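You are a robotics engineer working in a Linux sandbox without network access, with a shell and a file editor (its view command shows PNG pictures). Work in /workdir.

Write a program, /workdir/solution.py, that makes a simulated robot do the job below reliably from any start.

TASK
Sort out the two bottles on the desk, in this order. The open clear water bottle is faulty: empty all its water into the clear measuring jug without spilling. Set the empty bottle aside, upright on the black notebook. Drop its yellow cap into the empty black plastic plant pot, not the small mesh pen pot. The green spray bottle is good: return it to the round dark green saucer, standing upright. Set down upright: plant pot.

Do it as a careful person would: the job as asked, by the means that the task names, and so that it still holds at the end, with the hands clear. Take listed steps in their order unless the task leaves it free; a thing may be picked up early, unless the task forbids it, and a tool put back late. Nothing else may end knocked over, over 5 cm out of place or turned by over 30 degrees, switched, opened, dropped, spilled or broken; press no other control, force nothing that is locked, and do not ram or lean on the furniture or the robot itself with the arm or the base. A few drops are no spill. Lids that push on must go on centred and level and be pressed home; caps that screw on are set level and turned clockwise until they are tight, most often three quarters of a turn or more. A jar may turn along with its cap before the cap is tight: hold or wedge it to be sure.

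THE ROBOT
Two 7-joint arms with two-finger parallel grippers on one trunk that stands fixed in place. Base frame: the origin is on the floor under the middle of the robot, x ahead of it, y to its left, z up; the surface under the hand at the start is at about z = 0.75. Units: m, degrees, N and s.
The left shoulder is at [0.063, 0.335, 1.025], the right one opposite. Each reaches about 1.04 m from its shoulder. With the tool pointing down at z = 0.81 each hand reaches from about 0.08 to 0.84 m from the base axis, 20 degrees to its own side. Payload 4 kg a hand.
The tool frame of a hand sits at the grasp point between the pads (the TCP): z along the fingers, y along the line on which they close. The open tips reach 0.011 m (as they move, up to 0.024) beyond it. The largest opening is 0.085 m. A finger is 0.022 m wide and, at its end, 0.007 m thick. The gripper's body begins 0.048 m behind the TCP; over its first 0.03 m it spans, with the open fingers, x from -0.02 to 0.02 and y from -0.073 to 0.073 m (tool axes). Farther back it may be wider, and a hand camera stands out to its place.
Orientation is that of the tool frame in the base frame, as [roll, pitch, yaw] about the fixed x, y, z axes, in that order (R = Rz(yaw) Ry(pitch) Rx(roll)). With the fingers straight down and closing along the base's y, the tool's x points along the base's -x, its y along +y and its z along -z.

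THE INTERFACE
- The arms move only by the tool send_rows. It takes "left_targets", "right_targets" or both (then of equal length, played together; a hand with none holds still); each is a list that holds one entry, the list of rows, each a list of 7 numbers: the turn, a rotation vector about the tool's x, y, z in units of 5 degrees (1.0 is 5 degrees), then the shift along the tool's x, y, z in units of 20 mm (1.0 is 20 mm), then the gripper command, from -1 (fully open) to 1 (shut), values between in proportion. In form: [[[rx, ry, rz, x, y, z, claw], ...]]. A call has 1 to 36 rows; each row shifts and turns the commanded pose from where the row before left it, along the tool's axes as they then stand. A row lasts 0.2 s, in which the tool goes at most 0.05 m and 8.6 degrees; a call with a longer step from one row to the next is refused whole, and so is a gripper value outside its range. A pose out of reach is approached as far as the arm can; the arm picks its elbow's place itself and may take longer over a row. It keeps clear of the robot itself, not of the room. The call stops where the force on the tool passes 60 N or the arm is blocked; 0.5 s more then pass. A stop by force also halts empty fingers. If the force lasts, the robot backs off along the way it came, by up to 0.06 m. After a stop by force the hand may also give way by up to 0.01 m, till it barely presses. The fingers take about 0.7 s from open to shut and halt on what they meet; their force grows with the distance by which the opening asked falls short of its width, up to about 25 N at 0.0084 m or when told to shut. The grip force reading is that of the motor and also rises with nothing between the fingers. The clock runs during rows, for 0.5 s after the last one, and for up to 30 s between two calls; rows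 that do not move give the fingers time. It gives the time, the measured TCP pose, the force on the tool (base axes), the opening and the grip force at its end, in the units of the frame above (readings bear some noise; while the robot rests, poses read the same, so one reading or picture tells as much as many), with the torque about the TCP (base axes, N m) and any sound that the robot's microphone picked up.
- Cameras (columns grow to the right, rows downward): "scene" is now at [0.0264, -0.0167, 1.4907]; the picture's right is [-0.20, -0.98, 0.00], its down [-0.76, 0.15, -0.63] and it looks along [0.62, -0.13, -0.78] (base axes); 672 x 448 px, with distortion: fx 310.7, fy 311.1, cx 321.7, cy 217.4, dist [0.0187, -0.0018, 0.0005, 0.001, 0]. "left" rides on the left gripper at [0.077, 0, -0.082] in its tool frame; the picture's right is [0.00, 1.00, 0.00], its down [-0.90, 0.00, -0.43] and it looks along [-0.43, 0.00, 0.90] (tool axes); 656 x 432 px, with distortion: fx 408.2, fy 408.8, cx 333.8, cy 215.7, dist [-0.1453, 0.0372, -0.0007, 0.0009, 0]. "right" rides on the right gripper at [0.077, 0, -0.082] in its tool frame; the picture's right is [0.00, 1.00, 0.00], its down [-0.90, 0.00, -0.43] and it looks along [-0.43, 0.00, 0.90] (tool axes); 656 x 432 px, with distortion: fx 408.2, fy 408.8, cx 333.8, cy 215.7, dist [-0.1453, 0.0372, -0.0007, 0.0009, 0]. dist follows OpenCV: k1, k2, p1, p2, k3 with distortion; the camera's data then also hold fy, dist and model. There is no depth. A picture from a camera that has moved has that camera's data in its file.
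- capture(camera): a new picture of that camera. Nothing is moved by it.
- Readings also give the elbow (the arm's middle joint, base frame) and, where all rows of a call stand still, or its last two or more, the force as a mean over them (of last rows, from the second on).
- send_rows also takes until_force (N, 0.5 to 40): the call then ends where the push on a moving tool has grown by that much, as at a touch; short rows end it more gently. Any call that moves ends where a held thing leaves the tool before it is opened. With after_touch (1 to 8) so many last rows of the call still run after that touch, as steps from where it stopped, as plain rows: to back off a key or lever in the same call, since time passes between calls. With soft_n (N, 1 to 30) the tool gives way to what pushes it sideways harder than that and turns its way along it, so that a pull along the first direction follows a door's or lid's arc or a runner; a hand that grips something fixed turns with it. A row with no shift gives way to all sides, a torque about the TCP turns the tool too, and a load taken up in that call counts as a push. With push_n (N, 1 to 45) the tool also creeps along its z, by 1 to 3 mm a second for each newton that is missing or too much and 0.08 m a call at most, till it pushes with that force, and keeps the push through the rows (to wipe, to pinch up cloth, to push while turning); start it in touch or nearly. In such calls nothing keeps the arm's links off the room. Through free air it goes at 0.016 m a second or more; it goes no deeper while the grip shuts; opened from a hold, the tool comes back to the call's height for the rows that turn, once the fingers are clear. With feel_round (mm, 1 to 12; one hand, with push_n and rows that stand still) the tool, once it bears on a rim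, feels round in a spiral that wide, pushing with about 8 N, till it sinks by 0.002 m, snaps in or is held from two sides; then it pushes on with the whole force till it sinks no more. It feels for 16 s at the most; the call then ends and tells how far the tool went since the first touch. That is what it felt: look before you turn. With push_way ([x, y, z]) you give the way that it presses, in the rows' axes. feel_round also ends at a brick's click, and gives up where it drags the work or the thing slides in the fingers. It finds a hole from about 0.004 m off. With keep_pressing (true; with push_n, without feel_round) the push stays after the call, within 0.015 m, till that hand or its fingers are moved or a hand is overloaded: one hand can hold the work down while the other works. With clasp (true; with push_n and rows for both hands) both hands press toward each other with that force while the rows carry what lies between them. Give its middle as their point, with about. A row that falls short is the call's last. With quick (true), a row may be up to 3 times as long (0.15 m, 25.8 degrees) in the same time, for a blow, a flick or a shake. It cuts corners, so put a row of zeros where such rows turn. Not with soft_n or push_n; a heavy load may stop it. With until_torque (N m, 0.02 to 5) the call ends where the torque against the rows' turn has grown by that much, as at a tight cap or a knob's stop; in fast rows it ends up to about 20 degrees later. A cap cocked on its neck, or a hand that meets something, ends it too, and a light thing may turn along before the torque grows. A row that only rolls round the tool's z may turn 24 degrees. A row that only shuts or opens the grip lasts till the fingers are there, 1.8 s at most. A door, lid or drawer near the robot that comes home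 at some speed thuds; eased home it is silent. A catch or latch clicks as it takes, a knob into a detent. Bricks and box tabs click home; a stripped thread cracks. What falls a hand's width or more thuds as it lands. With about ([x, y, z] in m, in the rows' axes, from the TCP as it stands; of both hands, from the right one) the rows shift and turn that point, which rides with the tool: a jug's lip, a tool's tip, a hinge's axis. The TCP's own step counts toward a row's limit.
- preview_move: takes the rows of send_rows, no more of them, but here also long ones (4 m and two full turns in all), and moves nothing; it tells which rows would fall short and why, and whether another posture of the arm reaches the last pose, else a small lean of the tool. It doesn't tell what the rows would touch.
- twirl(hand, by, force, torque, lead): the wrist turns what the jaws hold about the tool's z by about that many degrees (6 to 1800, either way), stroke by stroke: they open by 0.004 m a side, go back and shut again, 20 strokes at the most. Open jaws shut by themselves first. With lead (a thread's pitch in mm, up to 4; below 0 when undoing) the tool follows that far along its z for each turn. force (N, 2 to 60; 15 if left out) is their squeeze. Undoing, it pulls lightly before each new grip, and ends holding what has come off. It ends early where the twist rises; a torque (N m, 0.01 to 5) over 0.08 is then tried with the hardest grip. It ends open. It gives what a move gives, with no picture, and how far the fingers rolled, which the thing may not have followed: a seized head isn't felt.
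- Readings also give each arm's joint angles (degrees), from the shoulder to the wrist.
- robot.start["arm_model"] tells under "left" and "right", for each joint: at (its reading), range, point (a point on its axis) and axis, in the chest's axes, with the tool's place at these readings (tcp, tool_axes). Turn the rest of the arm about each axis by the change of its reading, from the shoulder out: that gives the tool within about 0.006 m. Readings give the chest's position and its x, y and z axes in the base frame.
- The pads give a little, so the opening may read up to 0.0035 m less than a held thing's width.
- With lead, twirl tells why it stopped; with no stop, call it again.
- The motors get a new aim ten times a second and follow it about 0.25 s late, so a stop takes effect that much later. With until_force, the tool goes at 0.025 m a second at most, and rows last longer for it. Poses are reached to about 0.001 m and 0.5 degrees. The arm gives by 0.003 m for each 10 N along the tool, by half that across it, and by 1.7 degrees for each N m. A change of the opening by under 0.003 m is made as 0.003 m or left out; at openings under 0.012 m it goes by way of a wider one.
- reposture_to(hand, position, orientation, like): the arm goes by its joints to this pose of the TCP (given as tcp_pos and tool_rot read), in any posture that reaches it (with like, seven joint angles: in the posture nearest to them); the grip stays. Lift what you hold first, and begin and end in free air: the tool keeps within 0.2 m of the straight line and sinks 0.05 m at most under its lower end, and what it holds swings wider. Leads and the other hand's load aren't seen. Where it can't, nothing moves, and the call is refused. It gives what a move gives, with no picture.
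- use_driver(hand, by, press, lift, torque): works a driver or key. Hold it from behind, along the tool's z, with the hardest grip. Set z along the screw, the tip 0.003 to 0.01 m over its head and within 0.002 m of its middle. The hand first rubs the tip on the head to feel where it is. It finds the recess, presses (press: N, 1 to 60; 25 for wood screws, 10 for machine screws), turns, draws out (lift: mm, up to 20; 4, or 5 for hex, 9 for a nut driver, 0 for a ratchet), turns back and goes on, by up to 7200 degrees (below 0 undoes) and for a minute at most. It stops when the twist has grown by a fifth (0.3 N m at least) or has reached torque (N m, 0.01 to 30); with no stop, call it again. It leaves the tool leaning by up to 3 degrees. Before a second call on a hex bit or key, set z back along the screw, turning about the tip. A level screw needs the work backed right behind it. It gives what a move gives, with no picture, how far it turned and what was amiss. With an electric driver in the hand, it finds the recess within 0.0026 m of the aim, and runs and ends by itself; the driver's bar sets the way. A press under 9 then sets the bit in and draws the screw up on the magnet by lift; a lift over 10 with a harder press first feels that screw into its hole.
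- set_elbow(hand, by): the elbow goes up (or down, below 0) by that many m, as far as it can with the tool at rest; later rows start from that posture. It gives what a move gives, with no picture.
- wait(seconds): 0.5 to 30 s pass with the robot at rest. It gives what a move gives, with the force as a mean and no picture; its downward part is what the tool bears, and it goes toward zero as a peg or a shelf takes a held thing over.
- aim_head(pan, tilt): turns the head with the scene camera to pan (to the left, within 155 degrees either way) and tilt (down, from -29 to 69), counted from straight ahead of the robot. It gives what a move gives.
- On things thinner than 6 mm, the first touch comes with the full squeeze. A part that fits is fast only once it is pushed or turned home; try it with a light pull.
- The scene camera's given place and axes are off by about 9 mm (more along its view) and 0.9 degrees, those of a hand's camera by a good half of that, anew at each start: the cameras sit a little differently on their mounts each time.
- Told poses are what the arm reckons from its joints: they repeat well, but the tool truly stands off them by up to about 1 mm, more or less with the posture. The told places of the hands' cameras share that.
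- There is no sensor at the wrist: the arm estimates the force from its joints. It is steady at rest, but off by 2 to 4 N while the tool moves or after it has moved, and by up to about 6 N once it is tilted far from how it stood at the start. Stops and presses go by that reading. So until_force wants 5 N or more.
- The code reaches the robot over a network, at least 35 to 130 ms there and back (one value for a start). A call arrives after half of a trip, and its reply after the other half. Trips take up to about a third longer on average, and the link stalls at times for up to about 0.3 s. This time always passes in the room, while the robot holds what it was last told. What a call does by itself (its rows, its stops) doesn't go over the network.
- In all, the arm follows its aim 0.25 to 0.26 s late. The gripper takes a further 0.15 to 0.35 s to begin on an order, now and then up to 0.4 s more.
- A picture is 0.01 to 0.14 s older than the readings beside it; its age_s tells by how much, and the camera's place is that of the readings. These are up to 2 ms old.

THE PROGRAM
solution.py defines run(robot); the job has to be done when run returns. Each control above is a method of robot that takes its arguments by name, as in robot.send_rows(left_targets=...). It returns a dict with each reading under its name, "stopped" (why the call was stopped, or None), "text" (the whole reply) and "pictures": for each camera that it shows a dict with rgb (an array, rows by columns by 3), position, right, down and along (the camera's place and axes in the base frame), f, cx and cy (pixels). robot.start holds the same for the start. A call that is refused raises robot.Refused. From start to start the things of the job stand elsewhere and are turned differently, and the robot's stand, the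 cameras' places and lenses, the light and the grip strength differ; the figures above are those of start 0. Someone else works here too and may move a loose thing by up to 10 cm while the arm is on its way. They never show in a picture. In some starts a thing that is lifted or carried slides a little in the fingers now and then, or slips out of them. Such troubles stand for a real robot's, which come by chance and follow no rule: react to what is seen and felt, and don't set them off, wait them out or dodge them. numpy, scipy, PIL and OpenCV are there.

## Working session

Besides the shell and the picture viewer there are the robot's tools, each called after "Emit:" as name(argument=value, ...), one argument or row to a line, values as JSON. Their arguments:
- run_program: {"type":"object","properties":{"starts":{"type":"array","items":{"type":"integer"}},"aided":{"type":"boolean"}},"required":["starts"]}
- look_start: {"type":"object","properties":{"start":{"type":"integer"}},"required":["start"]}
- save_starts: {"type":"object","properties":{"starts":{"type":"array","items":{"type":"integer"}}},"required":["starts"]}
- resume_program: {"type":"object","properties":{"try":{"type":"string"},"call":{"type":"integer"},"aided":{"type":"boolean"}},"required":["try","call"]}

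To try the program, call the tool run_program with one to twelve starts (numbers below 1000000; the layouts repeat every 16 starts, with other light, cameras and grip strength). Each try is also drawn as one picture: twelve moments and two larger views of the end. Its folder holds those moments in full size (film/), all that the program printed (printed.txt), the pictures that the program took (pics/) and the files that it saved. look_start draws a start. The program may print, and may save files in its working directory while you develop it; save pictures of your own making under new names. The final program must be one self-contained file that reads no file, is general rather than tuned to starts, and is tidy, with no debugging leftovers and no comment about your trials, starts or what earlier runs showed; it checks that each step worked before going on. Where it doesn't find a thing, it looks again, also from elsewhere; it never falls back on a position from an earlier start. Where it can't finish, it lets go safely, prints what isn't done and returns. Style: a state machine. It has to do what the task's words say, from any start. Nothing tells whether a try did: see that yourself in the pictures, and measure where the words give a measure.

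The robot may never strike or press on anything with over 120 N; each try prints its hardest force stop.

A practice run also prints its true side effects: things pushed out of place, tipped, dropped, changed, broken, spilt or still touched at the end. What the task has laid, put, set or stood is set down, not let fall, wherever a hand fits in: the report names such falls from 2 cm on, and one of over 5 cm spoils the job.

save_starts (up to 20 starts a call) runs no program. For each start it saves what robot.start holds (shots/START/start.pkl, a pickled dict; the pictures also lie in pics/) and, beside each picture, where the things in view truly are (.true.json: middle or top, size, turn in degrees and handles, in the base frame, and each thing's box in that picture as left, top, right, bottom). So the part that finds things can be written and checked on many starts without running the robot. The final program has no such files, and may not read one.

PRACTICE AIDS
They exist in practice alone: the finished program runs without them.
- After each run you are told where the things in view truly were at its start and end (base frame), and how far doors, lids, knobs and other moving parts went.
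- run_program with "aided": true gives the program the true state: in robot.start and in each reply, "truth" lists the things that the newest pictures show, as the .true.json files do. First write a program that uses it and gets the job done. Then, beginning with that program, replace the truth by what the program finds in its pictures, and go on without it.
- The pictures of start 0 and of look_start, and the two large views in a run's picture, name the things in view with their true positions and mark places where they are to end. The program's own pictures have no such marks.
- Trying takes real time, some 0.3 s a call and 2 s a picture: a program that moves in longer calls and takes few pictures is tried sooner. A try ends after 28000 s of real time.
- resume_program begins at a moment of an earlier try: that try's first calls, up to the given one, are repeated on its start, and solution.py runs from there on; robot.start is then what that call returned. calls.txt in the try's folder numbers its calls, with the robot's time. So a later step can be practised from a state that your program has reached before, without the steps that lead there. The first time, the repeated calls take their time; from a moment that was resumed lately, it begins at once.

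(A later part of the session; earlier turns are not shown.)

View /workdir/view/check_all.jpg

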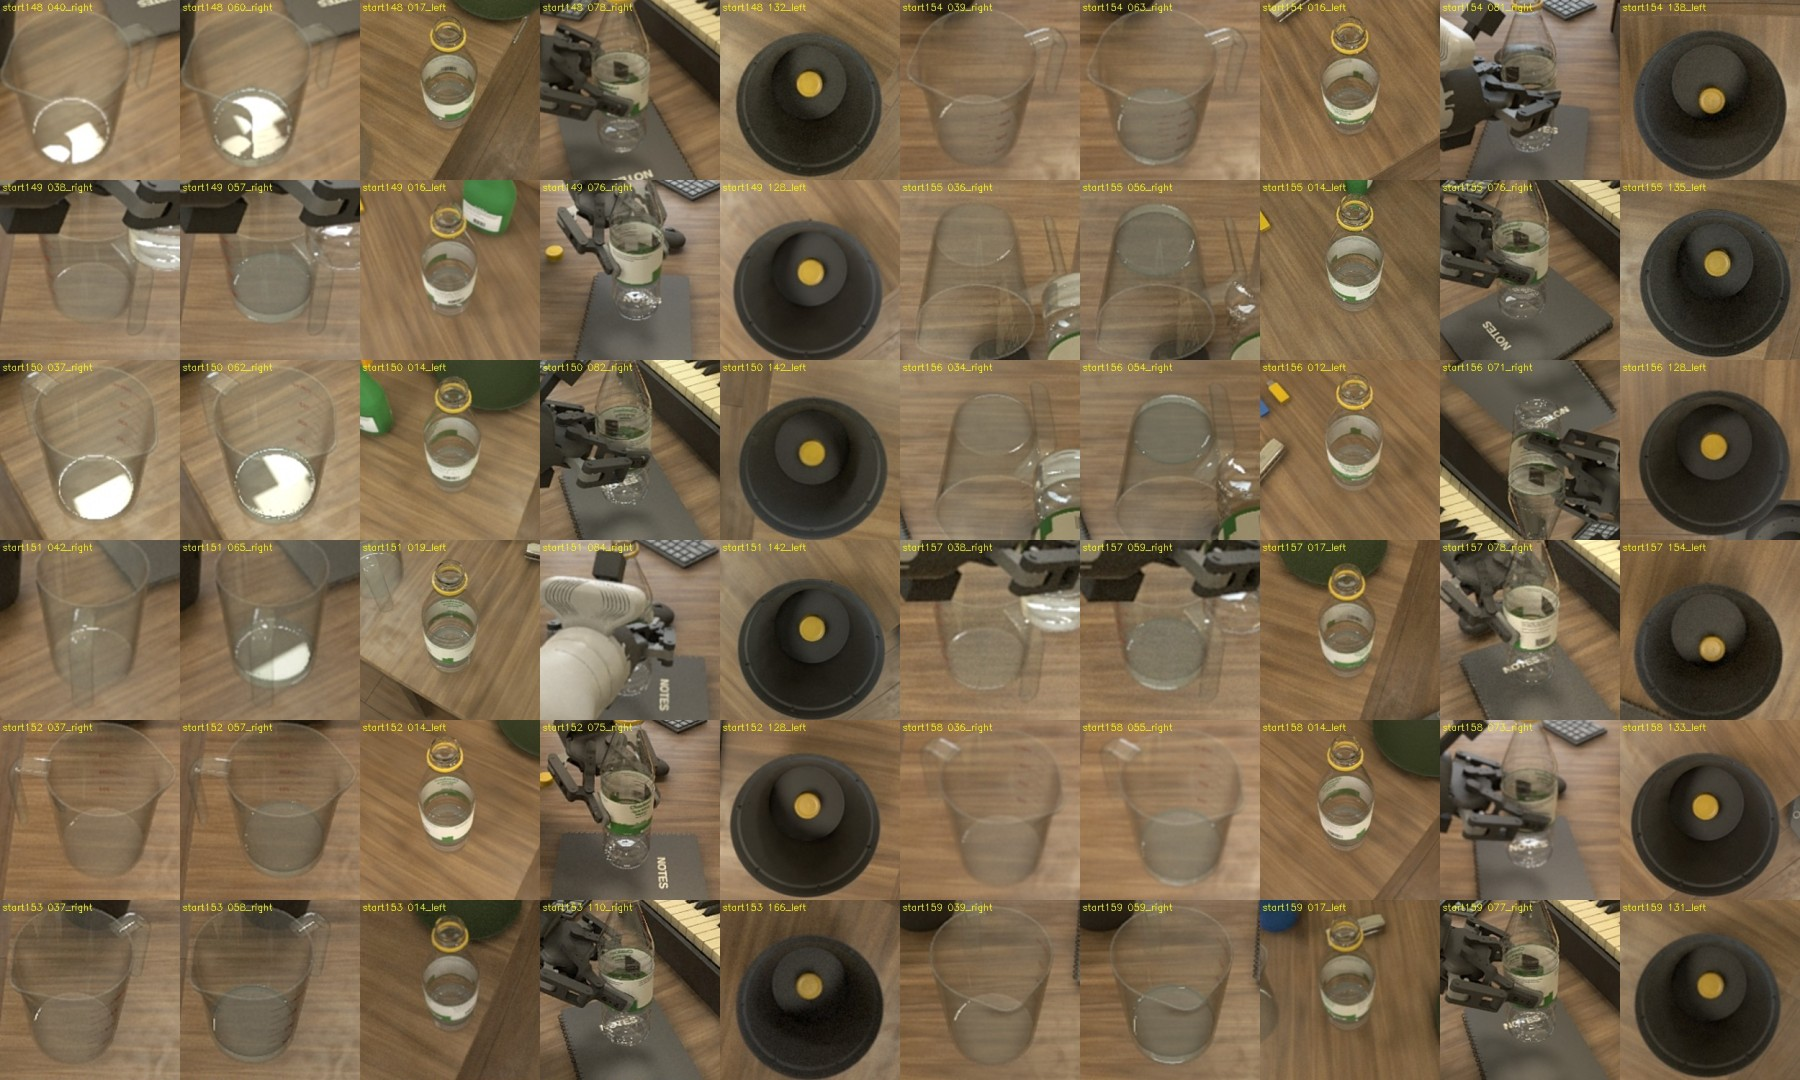

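Emit:
run_program(
  starts=[160,161,162,163,164,165,166,167,168,169,170,171],
)

```text
start 160: the program ran to its end; ended at 270 s after 160 calls; force stops 0; side effects: none; picture: runs/027_start160/film.png
truly, at the start (base frame, m): water bottle middle [0.576, -0.103, 0.856], turned 54.0 degrees; water jug middle [0.526, 0.12, 0.822], turned -134.0 degrees; song notebook middle [0.76, 0.28, 0.756], turned -10.0 degrees; lid middle [0.57, 0.47, 0.756], turned -90.0 degrees; plastic plant pot middle [0.554, 0.331, 0.81], turned 122.0 degrees; plant mister middle [0.643, -0.216, 0.862], turned 16.0 degrees; plant saucer middle [0.48, -0.55, 0.76], turned -94.0 degrees; plant mister trigger middle [0.613, -0.225, 0.93], turned to -0.0 degrees (shut 0.0, open 20.0)
truly, at the end (base frame, m): water bottle middle [0.767, 0.283, 0.869], turned 105.0 degrees; water jug middle [0.526, 0.12, 0.822], turned -134.0 degrees; song notebook middle [0.76, 0.28, 0.756], turned -10.0 degrees; lid middle [0.554, 0.336, 0.76], turned -125.0 degrees; plastic plant pot middle [0.554, 0.331, 0.81], turned 122.0 degrees; plant mister middle [0.477, -0.544, 0.867], turned -15.0 degrees; plant saucer middle [0.48, -0.55, 0.76], turned -94.0 degrees; plant mister trigger middle [0.447, -0.536, 0.935], turned to -0.0 degrees (shut 0.0, open 20.0); tambourine middle [0.755, -0.541, 0.774], turned -90.0 degrees; computer mouse middle [0.75, 0.5, 0.769], turned -82.0 degrees
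truly, parts that move: plant mister trigger turns from 0 (shut) to 20 (open) degrees: -0 at the start, -0 to -0 on the way, -0 at the end; f five piano key turns from 0 (shut) to 2 (open) degrees: -0 at the start, -0 to -0 on the way, -0 at the end; d five piano key turns from 0 (shut) to 2 (open) degrees: -0 at the start, -0 to -0 on the way, -0 at the end; e five piano key turns from 0 (shut) to 2 (open) degrees: -0 at the start, -0 to -0 on the way, -0 at the end; c five piano key turns from 0 (shut) to 2 (open) degrees: -0 at the start, -0 to -0 on the way, -0 at the end; g five piano key turns from 0 (shut) to 2 (open) degrees: -0 at the start, -0 to -0 on the way, -0 at the end; a five piano key turns from 0 (shut) to 2 (open) degrees: -0 at the start, -0 to -0 on the way, -0 at the end; b five piano key turns from 0 (shut) to 2 (open) degrees: -0 at the start, -0 to -0 on the way, -0 at the end

start 161: the program ran to its end; ended at 272 s after 156 calls; force stops 0; side effects: none; picture: runs/027_start161/film.png
truly, at the start (base frame, m): water bottle middle [0.554, -0.264, 0.856], turned -17.0 degrees; water jug middle [0.5, 0.084, 0.822], turned 83.0 degrees; song notebook middle [0.777, 0.307, 0.756], turned 26.0 degrees; lid middle [0.62, 0.47, 0.756], turned -90.0 degrees; plastic plant pot middle [0.553, 0.314, 0.81], turned -148.0 degrees; plant mister middle [0.808, -0.217, 0.862], turned -157.0 degrees; plant saucer middle [0.522, -0.545, 0.76], turned -101.0 degrees
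truly, at the end (base frame, m): water bottle middle [0.778, 0.316, 0.869], turned -6.0 degrees; water jug middle [0.5, 0.084, 0.822], turned 83.0 degrees; song notebook middle [0.777, 0.307, 0.756], turned 26.0 degrees; lid middle [0.553, 0.312, 0.76], turned -106.0 degrees; plastic plant pot middle [0.553, 0.314, 0.81], turned -148.0 degrees; plant mister middle [0.53, -0.528, 0.867], turned -135.0 degrees; plant saucer middle [0.522, -0.545, 0.759], turned -101.0 degrees; plant mister trigger middle [0.552, -0.506, 0.935], turned to -0.0 degrees (shut 0.0, open 20.0)
truly, parts that move: plant mister trigger turns from 0 (shut) to 20 (open) degrees: -0 at the start, -0 to -0 on the way, -0 at the end; g four piano key turns from 0 (shut) to 2 (open) degrees: -0 at the start, -0 to -0 on the way, -0 at the end; f four piano key turns from 0 (shut) to 2 (open) degrees: -0 at the start, -0 to -0 on the way, -0 at the end; a four piano key turns from 0 (shut) to 2 (open) degrees: -0 at the start, -0 to -0 on the way, -0 at the end; e four piano key turns from 0 (shut) to 2 (open) degrees: -0 at the start, -0 to -0 on the way, -0 at the end; f three piano key turns from 0 (shut) to 2 (open) degrees: -0 at the start, -0 to -0 on the way, -0 at the end; g three piano key turns from 0 (shut) to 2 (open) degrees: -0 at the start, -0 to -0 on the way, -0 at the end; e three piano key turns from 0 (shut) to 2 (open) degrees: -0 at the start, -0 to -0 on the way, -0 at the end

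start 162: the program ran to its end; ended at 282 s after 159 calls; force stops 0; side effects: none; picture: runs/027_start162/film.png
truly, at the start (base frame, m): water bottle middle [0.532, -0.213, 0.856], turned -56.0 degrees; water jug middle [0.512, 0.091, 0.822], turned -119.0 degrees; song notebook middle [0.758, 0.217, 0.756], turned -103.0 degrees; lid middle [0.62, 0.42, 0.756], turned -90.0 degrees; plastic plant pot middle [0.496, 0.329, 0.81], turned -128.0 degrees; plant mister middle [0.727, -0.414, 0.862], turned -141.0 degrees; plant saucer middle [0.522, -0.594, 0.76], turned -111.0 degrees
truly, at the end (base frame, m): water bottle middle [0.757, 0.217, 0.869], turned 8.0 degrees; water jug middle [0.512, 0.091, 0.822], turned -119.0 degrees; song notebook middle [0.758, 0.217, 0.756], turned -103.0 degrees; lid middle [0.496, 0.329, 0.76], turned -119.0 degrees; plastic plant pot middle [0.496, 0.329, 0.81], turned -128.0 degrees; plant mister middle [0.53, -0.583, 0.867], turned -135.0 degrees; plant saucer middle [0.522, -0.594, 0.76], turned -111.0 degrees; plant mister trigger middle [0.551, -0.561, 0.935], turned to -0.0 degrees (shut 0.0, open 20.0)
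truly, parts that move: plant mister trigger turns from 0 (shut) to 20 (open) degrees: -0 at the start, -0 to -0 on the way, -0 at the end; a three piano key turns from 0 (shut) to 2 (open) degrees: -0 at the start, -0 to -0 on the way, -0 at the end; b three piano key turns from 0 (shut) to 2 (open) degrees: -0 at the start, -0 to -0 on the way, -0 at the end; g three piano key turns from 0 (shut) to 2 (open) degrees: -0 at the start, -0 to -0 on the way, -0 at the end; c four piano key turns from 0 (shut) to 2 (open) degrees: -0 at the start, -0 to -0 on the way, -0 at the end; f three piano key turns from 0 (shut) to 2 (open) degrees: -0 at the start, -0 to -0 on the way, -0 at the end; d four piano key turns from 0 (shut) to 2 (open) degrees: -0 at the start, -0 to -0 on the way, -0 at the end; e three piano key turns from 0 (shut) to 2 (open) degrees: -0 at the start, -0 to -0 on the way, -0 at the end

start 163: the program ran to its end; ended at 275 s after 159 calls; force stops 0; side effects: none; picture: runs/027_start163/film.png
truly, at the start (base frame, m): water bottle middle [0.659, -0.204, 0.856], turned -64.0 degrees; water jug middle [0.595, -0.038, 0.822], turned -5.0 degrees; song notebook middle [0.824, 0.277, 0.756], turned 68.0 degrees; lid middle [0.67, 0.42, 0.756], turned -90.0 degrees; plastic plant pot middle [0.544, 0.293, 0.81], turned 16.0 degrees; plant mister middle [0.764, -0.29, 0.862], turned 57.0 degrees; plant saucer middle [0.562, -0.444, 0.76], turned -179.0 degrees; plant mister trigger middle [0.748, -0.316, 0.93], turned to -0.0 degrees (shut 0.0, open 20.0)
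truly, at the end (base frame, m): water bottle middle [0.819, 0.281, 0.869], turned -4.0 degrees; water jug middle [0.595, -0.038, 0.822], turned -5.0 degrees; song notebook middle [0.824, 0.277, 0.756], turned 68.0 degrees; lid middle [0.545, 0.291, 0.76], turned -124.0 degrees; plastic plant pot middle [0.544, 0.293, 0.81], turned 16.0 degrees; plant mister middle [0.557, -0.451, 0.867], turned 59.0 degrees; plant saucer middle [0.562, -0.444, 0.76], turned -179.0 degrees; plant mister trigger middle [0.541, -0.477, 0.935], turned to -0.0 degrees (shut 0.0, open 20.0)
truly, parts that move: plant mister trigger turns from 0 (shut) to 20 (open) degrees: -0 at the start, -0 to -0 on the way, -0 at the end; f six piano key turns from 0 (shut) to 2 (open) degrees: -0 at the start, -0 to -0 on the way, -0 at the end; e six piano key turns from 0 (shut) to 2 (open) degrees: -0 at the start, -0 to -0 on the way, -0 at the end; g six piano key turns from 0 (shut) to 2 (open) degrees: -0 at the start, -0 to -0 on the way, -0 at the end; d six piano key turns from 0 (shut) to 2 (open) degrees: -0 at the start, -0 to -0 on the way, -0 at the end; a six piano key turns from 0 (shut) to 2 (open) degrees: -0 at the start, -0 to -0 on the way, -0 at the end; f three piano key turns from 0 (shut) to 2 (open) degrees: -0 at the start, -0 to -0 on the way, -0 at the end; e three piano key turns from 0 (shut) to 2 (open) degrees: -0 at the start, -0 to -0 on the way, -0 at the end

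start 164: the program ran to its end; ended at 262 s after 155 calls; force stops 0; side effects: none; picture: runs/027_start164/film.png
truly, at the start (base frame, m): water bottle middle [0.457, -0.07, 0.856], turned -90.0 degrees; water jug middle [0.573, 0.068, 0.822], turned -2.0 degrees; song notebook middle [0.784, 0.233, 0.756], turned 168.0 degrees; lid middle [0.62, 0.42, 0.756], turned -90.0 degrees; plastic plant pot middle [0.513, 0.241, 0.81], turned 20.0 degrees; plant mister middle [0.765, -0.254, 0.862], turned -176.0 degrees; plant saucer middle [0.507, -0.336, 0.76], turned -4.0 degrees
truly, at the end (base frame, m): water bottle middle [0.783, 0.241, 0.869], turned -58.0 degrees; water jug middle [0.573, 0.068, 0.822], turned -2.0 degrees; song notebook middle [0.784, 0.233, 0.756], turned 168.0 degrees; lid middle [0.514, 0.239, 0.76], turned -128.0 degrees; plastic plant pot middle [0.513, 0.241, 0.81], turned 20.0 degrees; plant mister middle [0.514, -0.332, 0.867], turned -165.0 degrees; plant saucer middle [0.507, -0.336, 0.76], turned -4.0 degrees; plant mister trigger middle [0.544, -0.324, 0.935], turned to -0.0 degrees (shut 0.0, open 20.0)
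truly, parts that move: space key slides from 0 (shut) to 2 (open) mm: -0 at the start, -0 to -0 on the way, -0 at the end; alt key slides from 0 (shut) to 2 (open) mm: -0 at the start, -0 to -0 on the way, -0 at the end; menu key slides from 0 (shut) to 2 (open) mm: -0 at the start, -0 to -0 on the way, -0 at the end; function key slides from 0 (shut) to 2 (open) mm: -0 at the start, -0 to -0 on the way, -0 at the end; home key slides from 0 (shut) to 2 (open) mm: -0 at the start, -0 to -0 on the way, -0 at the end; control key slides from 0 (shut) to 2 (open) mm: -0 at the start, -0 to -0 on the way, -0 at the end; letter b key slides from 0 (shut) to 2 (open) mm: -0 at the start, -0 to -0 on the way, -0 at the end; letter v key slides from 0 (shut) to 2 (open) mm: -0 at the start, -0 to -0 on the way, -0 at the end

start 165: the program ran to its end; ended at 264 s after 154 calls; force stops 0; side effects: none; picture: runs/027_start165/film.png
truly, at the start (base frame, m): water bottle middle [0.569, -0.227, 0.856], turned 141.0 degrees; water jug middle [0.493, 0.09, 0.822], turned -60.0 degrees; song notebook middle [0.714, 0.303, 0.756], turned -5.0 degrees; lid middle [0.57, 0.47, 0.756], turned -90.0 degrees; plastic plant pot middle [0.469, 0.356, 0.81], turned 108.0 degrees; plant mister middle [0.664, -0.346, 0.862], turned 35.0 degrees; plant saucer middle [0.499, -0.57, 0.76], turned 110.0 degrees; plant mister trigger middle [0.639, -0.363, 0.93], turned to -0.0 degrees (shut 0.0, open 20.0)
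truly, at the end (base frame, m): water bottle middle [0.719, 0.308, 0.869], turned 131.0 degrees; water jug middle [0.493, 0.09, 0.822], turned -60.0 degrees; song notebook middle [0.714, 0.303, 0.756], turned -5.0 degrees; lid middle [0.468, 0.357, 0.76], turned -129.0 degrees; plastic plant pot middle [0.469, 0.356, 0.81], turned 108.0 degrees; plant mister middle [0.488, -0.571, 0.867], turned 30.0 degrees; plant saucer middle [0.499, -0.57, 0.76], turned 110.0 degrees; plant mister trigger middle [0.461, -0.586, 0.935], turned to -0.0 degrees (shut 0.0, open 20.0)
truly, parts that move: plant mister trigger turns from 0 (shut) to 20 (open) degrees: -0 at the start, -0 to -0 on the way, -0 at the end; a four piano key turns from 0 (shut) to 2 (open) degrees: -0 at the start, -0 to -0 on the way, -0 at the end; b four piano key turns from 0 (shut) to 2 (open) degrees: -0 at the start, -0 to -0 on the way, -0 at the end; g four piano key turns from 0 (shut) to 2 (open) degrees: -0 at the start, -0 to -0 on the way, -0 at the end; c five piano key turns from 0 (shut) to 2 (open) degrees: -0 at the start, -0 to -0 on the way, -0 at the end; g six piano key turns from 0 (shut) to 2 (open) degrees: -0 at the start, -0 to -0 on the way, -0 at the end; f six piano key turns from 0 (shut) to 2 (open) degrees: -0 at the start, -0 to -0 on the way, -0 at the end; a six piano key turns from 0 (shut) to 2 (open) degrees: -0 at the start, -0 to -0 on the way, -0 at the end

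start 166: the program ran to its end; ended at 328 s after 192 calls; force stops 0; side effects: none; picture: runs/027_start166/film.png
truly, at the start (base frame, m): water bottle middle [0.598, -0.265, 0.856], turned 83.0 degrees; water jug middle [0.555, 0.136, 0.822], turned 109.0 degrees; song notebook middle [0.86, 0.28, 0.756], turned -10.0 degrees; plastic plant pot middle [0.54, 0.393, 0.81], turned -111.0 degrees; plant mister middle [0.753, -0.295, 0.862], turned 0.0 degrees; plant saucer middle [0.622, -0.476, 0.76], turned 106.0 degrees
truly, at the end (base frame, m): water bottle middle [0.864, 0.282, 0.869], turned 140.0 degrees; water jug middle [0.555, 0.136, 0.822], turned 109.0 degrees; song notebook middle [0.86, 0.28, 0.756], turned -10.0 degrees; lid middle [0.538, 0.392, 0.76], turned -140.0 degrees; plastic plant pot middle [0.54, 0.393, 0.81], turned -111.0 degrees; plant mister middle [0.615, -0.469, 0.867], turned 0.0 degrees; plant saucer middle [0.622, -0.476, 0.76], turned 106.0 degrees; plant mister trigger middle [0.585, -0.469, 0.935], turned to -0.0 degrees (shut 0.0, open 20.0)
truly, parts that move: plant mister trigger turns from 0 (shut) to 20 (open) degrees: -0 at the start, -0 to -0 on the way, -0 at the end; a three piano key turns from 0 (shut) to 2 (open) degrees: -0 at the start, -0 to -0 on the way, -0 at the end; g three piano key turns from 0 (shut) to 2 (open) degrees: -0 at the start, -0 to -0 on the way, -0 at the end; b three piano key turns from 0 (shut) to 2 (open) degrees: -0 at the start, -0 to -0 on the way, -0 at the end; f three piano key turns from 0 (shut) to 2 (open) degrees: -0 at the start, -0 to -0 on the way, -0 at the end; c four piano key turns from 0 (shut) to 2 (open) degrees: -0 at the start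, -0 to -0 on the way, -0 at the end; e three piano key turns from 0 (shut) to 2 (open) degrees: -0 at the start, -0 to -0 on the way, -0 at the end; d four piano key turns from 0 (shut) to 2 (open) degrees: -0 at the start, -0 to -0 on the way, -0 at the end
take_sprayer: the right hand was stopped: stopped in row 4 (right hand): the held thing left the tool; the commanded pose is now the measured one

start 167: the program ran to its end; ended at 267 s after 161 calls; force stops 0; side effects: none; picture: runs/027_start167/film.png
truly, at the start (base frame, m): water bottle middle [0.45, -0.033, 0.856], turned 114.0 degrees; water jug middle [0.503, 0.143, 0.822], turned -127.0 degrees; song notebook middle [0.732, 0.291, 0.756], turned -95.0 degrees; lid middle [0.57, 0.42, 0.756], turned -90.0 degrees; plastic plant pot middle [0.445, 0.331, 0.81], turned 93.0 degrees; plant mister middle [0.792, -0.315, 0.862], turned -24.0 degrees; plant saucer middle [0.478, -0.375, 0.76], turned -136.0 degrees
truly, at the end (base frame, m): water bottle middle [0.728, 0.289, 0.869], turned 156.0 degrees; water jug middle [0.503, 0.143, 0.822], turned -127.0 degrees; song notebook middle [0.732, 0.291, 0.756], turned -95.0 degrees; lid middle [0.445, 0.334, 0.76], turned -138.0 degrees; plastic plant pot middle [0.445, 0.331, 0.81], turned 93.0 degrees; plant mister middle [0.472, -0.366, 0.867], turned -60.0 degrees; plant saucer middle [0.478, -0.375, 0.76], turned -136.0 degrees; plant mister trigger middle [0.456, -0.339, 0.935], turned to -0.0 degrees (shut 0.0, open 20.0); tambourine middle [0.755, -0.591, 0.774], turned -90.0 degrees
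truly, parts that move: plant mister trigger turns from 0 (shut) to 20 (open) degrees: -0 at the start, -0 to -0 on the way, -0 at the end; f two piano key turns from 0 (shut) to 2 (open) degrees: -0 at the start, -0 to -0 on the way, -0 at the end; g two piano key turns from 0 (shut) to 2 (open) degrees: -0 at the start, -0 to -0 on the way, -0 at the end; e two piano key turns from 0 (shut) to 2 (open) degrees: -0 at the start, -0 to -0 on the way, -0 at the end; a two piano key turns from 0 (shut) to 2 (open) degrees: -0 at the start, -0 to -0 on the way, -0 at the end; d two piano key turns from 0 (shut) to 2 (open) degrees: -0 at the start, -0 to -0 on the way, -0 at the end; b two piano key turns from 0 (shut) to 2 (open) degrees: -0 at the start, -0 to -0 on the way, -0 at the end; right arrow key slides from 0 (shut) to 2 (open) mm: -0 at the start, -0 to -0 on the way, -0 at the end

start 168: the program ran to its end; ended at 253 s after 152 calls; force stops 0; side effects: none; picture: runs/027_start168/film.png
truly, at the start (base frame, m): water bottle middle [0.557, -0.32, 0.856], turned 31.0 degrees; water jug middle [0.527, 0.016, 0.822], turned 174.0 degrees; song notebook middle [0.779, 0.199, 0.756], turned -90.0 degrees; lid middle [0.62, 0.42, 0.756], turned -90.0 degrees; plastic plant pot middle [0.566, 0.257, 0.81], turned 82.0 degrees; plant mister middle [0.866, -0.347, 0.862], turned 80.0 degrees; plant saucer middle [0.51, -0.603, 0.76], turned 101.0 degrees
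truly, at the end (base frame, m): water bottle middle [0.782, 0.204, 0.869], turned 26.0 degrees; water jug middle [0.527, 0.016, 0.822], turned 174.0 degrees; song notebook middle [0.779, 0.199, 0.756], turned -90.0 degrees; plastic plant pot middle [0.566, 0.257, 0.81], turned 82.0 degrees; plant mister middle [0.505, -0.601, 0.867], turned 60.0 degrees; plant saucer middle [0.51, -0.603, 0.76], turned 101.0 degrees; plant mister trigger middle [0.489, -0.627, 0.935], turned to -0.0 degrees (shut 0.0, open 20.0)
truly, parts that move: plant mister trigger turns from 0 (shut) to 20 (open) degrees: -0 at the start, -0 to -0 on the way, -0 at the end; a three piano key turns from 0 (shut) to 2 (open) degrees: -0 at the start, -0 to -0 on the way, -0 at the end; b three piano key turns from 0 (shut) to 2 (open) degrees: -0 at the start, -0 to -0 on the way, -0 at the end; g three piano key turns from 0 (shut) to 2 (open) degrees: -0 at the start, -0 to -0 on the way, -0 at the end; c four piano key turns from 0 (shut) to 2 (open) degrees: -0 at the start, -0 to -0 on the way, -0 at the end; f three piano key turns from 0 (shut) to 2 (open) degrees: -0 at the start, -0 to -0 on the way, -0 at the end; d four piano key turns from 0 (shut) to 2 (open) degrees: -0 at the start, -0 to -0 on the way, -0 at the end; e three piano key turns from 0 (shut) to 2 (open) degrees: -0 at the start, -0 to -0 on the way, -0 at the end

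start 169: the program did not end by itself; ended at 140 s after 75 calls; force stops 0; side effects: none; picture: runs/027_start169/film.png
truly, at the start (base frame, m): water bottle middle [0.525, -0.321, 0.856], turned 135.0 degrees; water jug middle [0.579, 0.047, 0.822], turned 38.0 degrees; song notebook middle [0.86, 0.23, 0.756], turned -10.0 degrees; lid middle [0.67, 0.42, 0.756], turned -90.0 degrees; plastic plant pot middle [0.598, 0.239, 0.81], turned -104.0 degrees; plant mister middle [0.858, -0.328, 0.862], turned -173.0 degrees; plant saucer middle [0.591, -0.53, 0.76], turned -15.0 degrees
truly, at the end (base frame, m): water bottle middle [0.863, 0.236, 0.869], turned 169.0 degrees; water jug middle [0.579, 0.047, 0.822], turned 38.0 degrees; song notebook middle [0.86, 0.23, 0.756], turned -10.0 degrees; lid middle [0.67, 0.42, 0.756], turned -90.0 degrees; plastic plant pot middle [0.598, 0.239, 0.81], turned -104.0 degrees; plant mister middle [0.858, -0.328, 0.862], turned -173.0 degrees; plant saucer middle [0.591, -0.53, 0.76], turned -15.0 degrees
truly, parts that move: plant mister trigger turns from 0 (shut) to 20 (open) degrees: -0 at the start, -0 to -0 on the way, -0 at the end; g three piano key turns from 0 (shut) to 2 (open) degrees: -0 at the start, -0 to -0 on the way, -0 at the end; a three piano key turns from 0 (shut) to 2 (open) degrees: -0 at the start, -0 to -0 on the way, -0 at the end; f three piano key turns from 0 (shut) to 2 (open) degrees: -0 at the start, -0 to -0 on the way, -0 at the end; b three piano key turns from 0 (shut) to 2 (open) degrees: -0 at the start, -0 to -0 on the way, -0 at the end; e three piano key turns from 0 (shut) to 2 (open) degrees: -0 at the start, -0 to -0 on the way, -0 at the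 end; c four piano key turns from 0 (shut) to 2 (open) degrees: -0 at the start, -0 to -0 on the way, -0 at the end; d three piano key turns from 0 (shut) to 2 (open) degrees: -0 at the start, -0 to -0 on the way, -0 at the end

start 170: the program ran to its end; ended at 269 s after 156 calls; force stops 0; side effects: none; picture: runs/027_start170/film.png
truly, at the start (base frame, m): water bottle middle [0.468, -0.079, 0.856], turned -139.0 degrees; water jug middle [0.516, 0.173, 0.822], turned 23.0 degrees; song notebook middle [0.76, 0.23, 0.756], turned -10.0 degrees; lid middle [0.57, 0.42, 0.756], turned -90.0 degrees; plastic plant pot middle [0.457, 0.4, 0.81], turned -78.0 degrees; plant mister middle [0.764, -0.422, 0.862], turned 84.0 degrees; plant saucer middle [0.478, -0.378, 0.76], turned -104.0 degrees
truly, at the end (base frame, m): water bottle middle [0.762, 0.232, 0.869], turned -64.0 degrees; water jug middle [0.516, 0.173, 0.822], turned 23.0 degrees; song notebook middle [0.76, 0.23, 0.756], turned -10.0 degrees; lid middle [0.481, 0.403, 0.76], turned -156.0 degrees; plastic plant pot middle [0.457, 0.4, 0.81], turned -78.0 degrees; plant mister middle [0.474, -0.381, 0.867], turned 75.0 degrees; plant saucer middle [0.478, -0.378, 0.76], turned -104.0 degrees; plant mister trigger middle [0.466, -0.411, 0.935], turned to -0.0 degrees (shut 0.0, open 20.0); tambourine middle [0.755, -0.59, 0.774], turned -90.0 degrees; computer mouse middle [0.75, 0.45, 0.769], turned -82.0 degrees
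truly, parts that move: plant mister trigger turns from 0 (shut) to 20 (open) degrees: -0 at the start, -0 to -0 on the way, -0 at the end; a three piano key turns from 0 (shut) to 2 (open) degrees: -0 at the start, -0 to -0 on the way, -0 at the end; g three piano key turns from 0 (shut) to 2 (open) degrees: -0 at the start, -0 to -0 on the way, -0 at the end; b three piano key turns from 0 (shut) to 2 (open) degrees: -0 at the start, -0 to -0 on the way, -0 at the end; f three piano key turns from 0 (shut) to 2 (open) degrees: -0 at the start, -0 to -0 on the way, -0 at the end; c four piano key turns from 0 (shut) to 2 (open) degrees: -0 at the start, -0 to -0 on the way, -0 at the end; e three piano key turns from 0 (shut) to 2 (open) degrees: -0 at the start, -0 to -0 on the way, -0 at the end; d four piano key turns from 0 (shut) to 2 (open) degrees: -0 at the start, -0 to -0 on the way, -0 at the end

start 171: the program ran to its end; ended at 339 s after 189 calls; force stops 0; side effects: none; picture: runs/027_start171/film.png
truly, at the start (base frame, m): water bottle middle [0.703, -0.205, 0.856], turned 168.0 degrees; water jug middle [0.591, 0.076, 0.822], turned -150.0 degrees; song notebook middle [0.839, 0.303, 0.756], turned 96.0 degrees; lid middle [0.67, 0.47, 0.756], turned -90.0 degrees; plastic plant pot middle [0.568, 0.328, 0.81], turned 28.0 degrees; plant mister middle [0.884, -0.345, 0.862], turned 134.0 degrees; plant saucer middle [0.57, -0.394, 0.76], turned 74.0 degrees
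truly, at the end (base frame, m): water bottle middle [0.837, 0.315, 0.869], turned 148.0 degrees; water jug middle [0.591, 0.076, 0.822], turned -150.0 degrees; song notebook middle [0.839, 0.303, 0.756], turned 96.0 degrees; plastic plant pot middle [0.576, 0.231, 0.81], turned 28.0 degrees; plant mister middle [0.572, -0.398, 0.867], turned 105.0 degrees; plant saucer middle [0.57, -0.394, 0.76], turned 74.0 degrees; plant mister trigger middle [0.579, -0.428, 0.935], turned to -0.0 degrees (shut 0.0, open 20.0)
truly, parts that move: f four piano key turns from 0 (shut) to 2 (open) degrees: -0 at the start, -0 to -0 on the way, -0 at the end; e four piano key turns from 0 (shut) to 2 (open) degrees: -0 at the start, -0 to -0 on the way, -0 at the end; g four piano key turns from 0 (shut) to 2 (open) degrees: -0 at the start, -0 to -0 on the way, -0 at the end; d four piano key turns from 0 (shut) to 2 (open) degrees: -0 at the start, -0 to -0 on the way, -0 at the end; a four piano key turns from 0 (shut) to 2 (open) degrees: -0 at the start, -0 to -0 on the way, -0 at the end; c four piano key turns from 0 (shut) to 2 (open) degrees: -0 at the start, -0 to -0 on the way, -0 at the end; b three piano key turns from 0 (shut) to 2 (open) degrees: -0 at the start, -0 to -0 on the way, -0 at the end; b four piano key turns from 0 (shut) to 2 (open) degrees: -0 at the start, -0 to -0 on the way, -0 at the end
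take_cap: the pot has moved
```

```bash
cd /workdir && cat src/00_head.py src/10_geom.py src/20_plan.py
```

```text
"""Sorts out the two bottles on the desk.

The left hand empties the water bottle into the jug, stands it on the notebook
and drops its cap into the plant pot; the right hand stands the spray bottle on
the saucer. Things are found by fitting their shapes to the pictures, and every
move is tried on a model of the arm first. Job is the state machine on top.

Lengths are in metres and angles in degrees; joint vectors are in radians.
A pose is a pair of a position and a matrix whose columns are the axes.
"""
from collections import Counter
from contextlib import suppress
from copy import copy
from dataclasses import dataclass, field, replace
from itertools import product

import cv2
import numpy as np
from scipy.optimize import least_squares
from scipy.spatial.transform import Rotation

UP = np.array([0.0, 0.0, 1.0])
OTHER = {"left": "right", "right": "left"}

DESK = 0.75
DESK_AREA = np.array([[0.38, -0.74], [0.98, 0.66]])
ROLLING_AREA = np.array([[0.36, -0.5], [0.98, 0.9]])    # where a cap that has fallen may end up
CLUTTER_TOP = DESK + 0.05       # the flat things lying about
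PIANO_TOP = DESK + 0.115

BOTTLE_RADIUS, BOTTLE_HEIGHT = 0.032, 0.213
JUG_RADIUS, JUG_HEIGHT = 0.059, 0.145
POT_RADIUS, POT_HEIGHT = 0.065, 0.12
CAP_RADIUS, CAP_HEIGHT = 0.016, 0.013
NOTEBOOK_HALF, NOTEBOOK_HEIGHT = np.array([0.076, 0.105]), 0.013
SAUCER_RADIUS, SAUCER_HEIGHT, SAUCER_FLOOR = 0.097, 0.019, 0.005
MOVED = 0.16        # how far round its last place a thing is looked for first


class Setback(Exception):
    """A step did not work out; the state machine decides what follows."""


@dataclass
class Thing:
    """Where a thing is: the foot of its upright axis, and its own axes."""
    foot: np.ndarray
    axes: np.ndarray = field(default_factory=lambda: np.eye(3))

    @property
    def upright(self):
        return self.axes[2, 2] > 0.9

    def at(self, height):
        """The point that far up its axis."""
        return self.foot + height * self.axes[:, 2]
# ---------------------------------------------------------------- geometry

def heading(yaw):
    """The level unit vector at that bearing."""
    yaw = np.radians(yaw)
    return np.stack([np.cos(yaw), np.sin(yaw), np.zeros_like(yaw)], axis=-1)


def bearing(vector):
    return float(np.degrees(np.arctan2(vector[1], vector[0])))


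def apart(a, b):
    """The level distance between two points."""
    return float(np.hypot(a[0] - b[0], a[1] - b[1]))


def at_height(point, height):
    return np.array([point[0], point[1], height])


def angle_between(a, b):
    cosine = a @ b / (np.linalg.norm(a) * np.linalg.norm(b))
    return float(np.degrees(np.arccos(np.clip(cosine, -1, 1))))


def turn(axis, angle):
    return Rotation.from_rotvec(np.asarray(axis) * np.radians(angle)).as_matrix()


def tool_axes(yaw, dip, flipped=False):
    """Fingers along a bearing, dipping below the level, with level jaws.

    The hand's camera is underneath, or on top if flipped.
    """
    z = np.cos(np.radians(dip)) * heading(yaw) - np.sin(np.radians(dip)) * UP
    y = heading(yaw + (-90 if flipped else 90))
    return np.column_stack([np.cross(y, z), y, z])


def between(start, end, step, turn_step):
    """Evenly spaced poses after start up to end; both may be stacks of poses."""
    (p0, r0), (p1, r1) = start, end
    twist = Rotation.from_matrix(np.swapaxes(r0, -1, -2) @ r1).as_rotvec()
    count = max(np.linalg.norm(p1 - p0, axis=-1).max() / step,
                np.degrees(np.linalg.norm(twist, axis=-1).max()) / turn_step)
    count = max(1, int(np.ceil(count)))
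    return [(p0 + (p1 - p0) * share, r0 @ Rotation.from_rotvec(twist * share).as_matrix())
            for share in np.arange(1, count + 1) / count]


def raised(pose, height):
    return pose[0] + height * UP, pose[1]


def backed(pose, distance):
    """The pose drawn back along the fingers."""
    return pose[0] - distance * pose[1][:, 2], pose[1]


def placed(balls, position, axes):
    """Balls (x, y, z, radius) of a frame, in the base frame; takes stacks of poses."""
    centres = position[..., None, :] + balls[:, :3] @ np.swapaxes(axes, -1, -2)
    radii = np.broadcast_to(balls[:, 3:], centres.shape[:-1] + (1,))
    return np.concatenate([centres, radii], axis=-1)


# ---------------------------------------------------------------- planning

CAMERA_PLACE = np.array([0.077, 0.0, -0.082])
CAMERA_LEAN = 25.5
FULL_GAP = 0.085


def fingertip(gap):
    """How far the tips reach beyond the TCP at that opening."""
    return 0.024 - 0.013 * (gap / FULL_GAP) ** 2


def hand_balls(gap):
    """The gripper with its camera as balls in the tool frame."""
    balls = [(0.081, 0, -0.097, 0.021), (0.063, 0, -0.153, 0.02), (-0.043, 0, -0.1, 0.023)]
    balls += [(0, 0, -depth, 0.042) for depth in (0.12, 0.16, 0.2, 0.24)]
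    for side in (-1, 1):
        balls += [(0, side * (gap / 2 + 0.004), 0.004, 0.011),
                  (0, side * (gap / 2 + 0.012), -0.028, 0.02),
                  (0, side * (0.04 + gap / 6), -0.07, 0.021),
                  (0, side * 0.018, -0.072, 0.024),
                  (0.063, side * 0.03, -0.153, 0.02)]
    return np.array(balls, float)


class ArmModel:
    """An arm's kinematics, for many postures at once."""

    COMFORT = np.radians([15, 12, 15, 5, 15, 10, 15])   # wanted slack to each joint's ends

    def __init__(self, model, chest):
        self.zero = np.radians(model["at"])
        self.low, self.high = np.radians(model["range"]).T
        self.low[3] = np.radians(8)     # a straight elbow is singular
        self.axes = np.array(model["axis"], float)
        self.axes /= np.linalg.norm(self.axes, axis=1, keepdims=True)
        self.skew = np.cross(np.eye(3), self.axes[:, None])
        points = np.vstack([model["point"], model["tcp"]]) + chest
        self.base, self.links = points[0], np.diff(points, axis=0)
        self.tool = Rotation.from_matrix(np.transpose(model["tool_axes"])).as_matrix()

    def forward(self, q):
        """The tool's position and axes, and each joint's point and axis."""
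        angle = (q - self.zero)[..., None, None]
        turns = np.eye(3) + np.sin(angle) * self.skew + (1 - np.cos(angle)) * (self.skew @ self.skew)
        points, axes = np.empty(q.shape + (3,)), np.empty(q.shape + (3,))
        at, frame = self.base, np.eye(3)
        for joint in range(7):
            frame = frame @ turns[:, joint]
            points[:, joint], axes[:, joint] = at, frame @ self.axes[joint]
            at = at + frame @ self.links[joint]
        return at, frame @ self.tool, points, axes

    def follow(self, q, position, axes, rounds=2, damping=0.01):
        """Goes to a pose by the least joint motion, as the arm does; also tells the miss."""
        for _ in range(rounds):
            at, frame, points, joint_axes = self.forward(q)
            twist = Rotation.from_matrix(axes @ np.swapaxes(frame, 1, 2)).as_rotvec()
            error = np.hstack([position - at, twist])
            columns = np.concatenate([np.cross(joint_axes, at[:, None] - points), joint_axes], axis=2)
            normal = np.swapaxes(columns, 1, 2) @ columns + damping ** 2 * np.eye(6)
            change = (columns @ np.linalg.solve(normal, error[..., None]))[..., 0]
            change /= np.maximum(1, np.abs(change).max(axis=1, keepdims=True) / 0.5)
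            q = np.clip(q + change, self.low, self.high)
        return q, np.linalg.norm(error, axis=1)

    def postures(self, poses, near, seeds):
        """Assorted postures that reach the poses, each with the number of its pose."""
        which = np.repeat(np.arange(len(poses)), seeds)
        q = np.random.default_rng(0).uniform(0.85 * self.low, 0.85 * self.high, (len(which), 7))
        q[::3] = near + 0.4 * (q[::3] - near)
        q[::seeds] = near
        position, axes = (np.array(part)[which] for part in zip(*poses))
        q, miss = self.follow(q, position, axes, rounds=30, damping=0.03)
        return q[miss < 0.001], which[miss < 0.001]

    def slack(self, q):
        """How far the tightest joint is from its end, 1 being comfortable."""
        return (np.minimum(q - self.low, self.high - q) / self.COMFORT).min(axis=1)

    @staticmethod
    def link_balls(points):
        """Upper arm, forearm and wrist as balls."""
        shoulder, elbow, wrist = points[:, 1:2], points[:, 3:4], points[:, 5:6]
        share = np.linspace(0.25, 1, 4)[:, None]
        centres = np.concatenate([shoulder + share * (elbow - shoulder), elbow + share * (wrist - elbow)], axis=1)
        return np.concatenate([centres, np.full(centres.shape[:2] + (1,), 0.055)], axis=2)


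@dataclass
class Space:
    """What a moving arm has to keep clear of, and the shape of its hand."""
    columns: np.ndarray         # upright and round: x, y, radius at the top, top, taper
    others: np.ndarray          # balls of the robot's other arm
    hand: np.ndarray            # balls in the tool frame
    load: np.ndarray            # balls of the held thing in the tool frame
    floor: float = CLUTTER_TOP
    wanted: float = 0.025       # the clearance that counts as comfortable

    BOUNDS = np.array([[-0.3, -0.9], [1.0, 0.9]])
    TRUNK = np.array([[0.0, 0.0, 0.08, 1.6, 0.0]])

    @staticmethod
    def _from_columns(balls, columns):
        offset = balls[:, :, None, :2] - columns[:, :2]
        above = balls[:, :, None, 2] - columns[:, 3]
        across = np.hypot(offset[..., 0], offset[..., 1]) - columns[:, 2] - columns[:, 4] * np.minimum(above, 0)
        distance = np.where((across > 0) & (above > 0), np.hypot(across, above), np.maximum(across, above))
        return (distance - balls[:, :, None, 3]).min(axis=(1, 2), initial=1.0)

    def room(self, position, axes, points):
        """The least clearance of each posture, 1 being comfortable."""
        hand, links = placed(self.hand, position, axes), ArmModel.link_balls(points)
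        near = np.concatenate([hand, placed(self.load, position, axes)], axis=1)
        close = np.minimum(self._from_columns(near, self.columns),
                           (hand[..., 2] - hand[..., 3]).min(axis=1) - self.floor + self.wanted / 2)
        coarse = np.concatenate([links, near[:, ::3]], axis=1)
        gaps = np.linalg.norm(coarse[:, :, None, :3] - self.others[:, :3], axis=3)
        wide = np.min([(gaps - coarse[:, :, None, 3] - self.others[:, 3]).min(axis=(1, 2)) - 0.02,
                       self._from_columns(links, self.columns),
                       self._from_columns(coarse, self.TRUNK),
                       links[..., 2].min(axis=1) - 0.055 - CLUTTER_TOP,
                       (coarse[..., :2] - self.BOUNDS[0]).min(axis=(1, 2)),
                       (self.BOUNDS[1] - coarse[..., :2]).min(axis=(1, 2))], axis=0)
        return np.minimum(close / self.wanted, wide / 0.06)

    def lift_needed(self, pose, margin):
        """How far the pose has to rise to pass above everything, floor included."""
        balls = placed(np.vstack([self.hand, self.load]), *pose)
        reach = balls[:, 3:] + margin
        across = np.linalg.norm(balls[:, None, :2] - self.columns[:, :2], axis=2) - self.columns[:, 2]
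        rise = self.columns[:, 3] + np.sqrt(np.maximum(reach ** 2 - np.maximum(across, 0) ** 2, 0))
        over = np.where(across < reach, rise, -np.inf).max(axis=1, initial=-np.inf)
        return float((np.maximum(over, self.floor + balls[:, 3]) - balls[:, 2]).max())


@dataclass
class Way:
    """One way to do a stage: the poses to pass, and how unwelcome it is."""
    poses: list
    cost: float = 0.0
    label: object = None

    def same(self, other):
        return self.label == other.label


class Search:
    """Beam search through stages of ways, played on the arm's model."""

    WIDTH = 48

    def __init__(self, arm, q):
        self.arm = arm
        self.q = q[None]
        self.ease = np.ones(1)      # the least slack or clearance met so far
        self.cost = np.zeros(1)
        self.story = [[]]           # (way, posture at its end) for each stage

    def swing(self, ways, space, seeds=40):
        """A stage in which the joints go straight to any posture at a way's only pose."""
        start = self.q[0]
        q, which = self.arm.postures([way.poses[0] for way in ways], start, seeds)
        ease = self.arm.slack(q)
        if len(q):
            for share in np.linspace(0, 1, 13)[1:]:
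                ease = np.minimum(ease, space.room(*self.arm.forward(start + share * (q - start))[:3]))
        travel = np.abs(q - start).max(axis=1, initial=0)
        return self._keep(ways, np.zeros(len(q), int), which, q, ease, 0.08 * travel, len(q))

    def glide(self, ways, space, onward=None):
        """A stage of straight tool moves; onward(last way, way) says which may follow which."""
        pairs = [(parent, number) for parent, story in enumerate(self.story) for number, way in enumerate(ways)
                 if onward is None or onward(story[-1][0], way)]
        parents, which = np.array(pairs, int).reshape(-1, 2).T
        q, ease, travel = self.q[parents], np.ones(len(pairs)), np.zeros(len(pairs))
        pose = self.arm.forward(q)[:2]
        for key in zip(*(way.poses for way in ways)) if pairs else ():
            end = tuple(np.array(part)[which] for part in zip(*key))
            for position, axes in between(pose, end, 0.04, 10):
                moved, _ = self.arm.follow(q, position, axes)
                at, frame, points, _ = self.arm.forward(moved)
                jump = np.abs(moved - q).max(axis=1)
                astray = np.linalg.norm(at - position, axis=1) + 0.1 * np.abs(frame - axes).max(axis=(1, 2))
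                ease = np.min([ease, self.arm.slack(moved), space.room(at, frame, points),
                               2 - astray / 0.002, 3 - jump / 0.25], axis=0)
                q, travel = moved, travel + jump
            pose = end
        return self._keep(ways, parents, which, q, ease, 0.02 * travel, self.WIDTH)

    def _keep(self, ways, parents, which, q, ease, cost, width):
        ease = np.minimum(ease, self.ease[parents])
        cost = cost + self.cost[parents] + np.array([way.cost for way in ways])[which]
        order = np.argsort(cost - ease)
        order = order[ease[order] > 0.05]
        _, first = np.unique(np.c_[which[order], np.round(q[order] / 0.35)], axis=0, return_index=True)
        order = order[np.sort(first)[:width]]
        if not len(order):
            raise Setback("there is no clear way for the arm")
        self.story = [self.story[parents[i]] + [(ways[which[i]], q[i])] for i in order]
        self.q, self.ease, self.cost = q[order], ease[order], cost[order]
        return self

    def split(self, kind):
        """One search for each kind of first way, the most promising first."""
        kinds = [kind(story[0][0]) for story in self.story]
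        for chosen in dict.fromkeys(kinds):
            part, rows = copy(self), [row for row, each in enumerate(kinds) if each == chosen]
            part.story = [self.story[row] for row in rows]
            part.q, part.ease, part.cost = self.q[rows], self.ease[rows], self.cost[rows]
            yield part

    @property
    def merit(self):
        return self.ease[0] - self.cost[0]

    @property
    def first(self):
        """The best story's first way, and the posture at its end."""
        return self.story[0][0]
```

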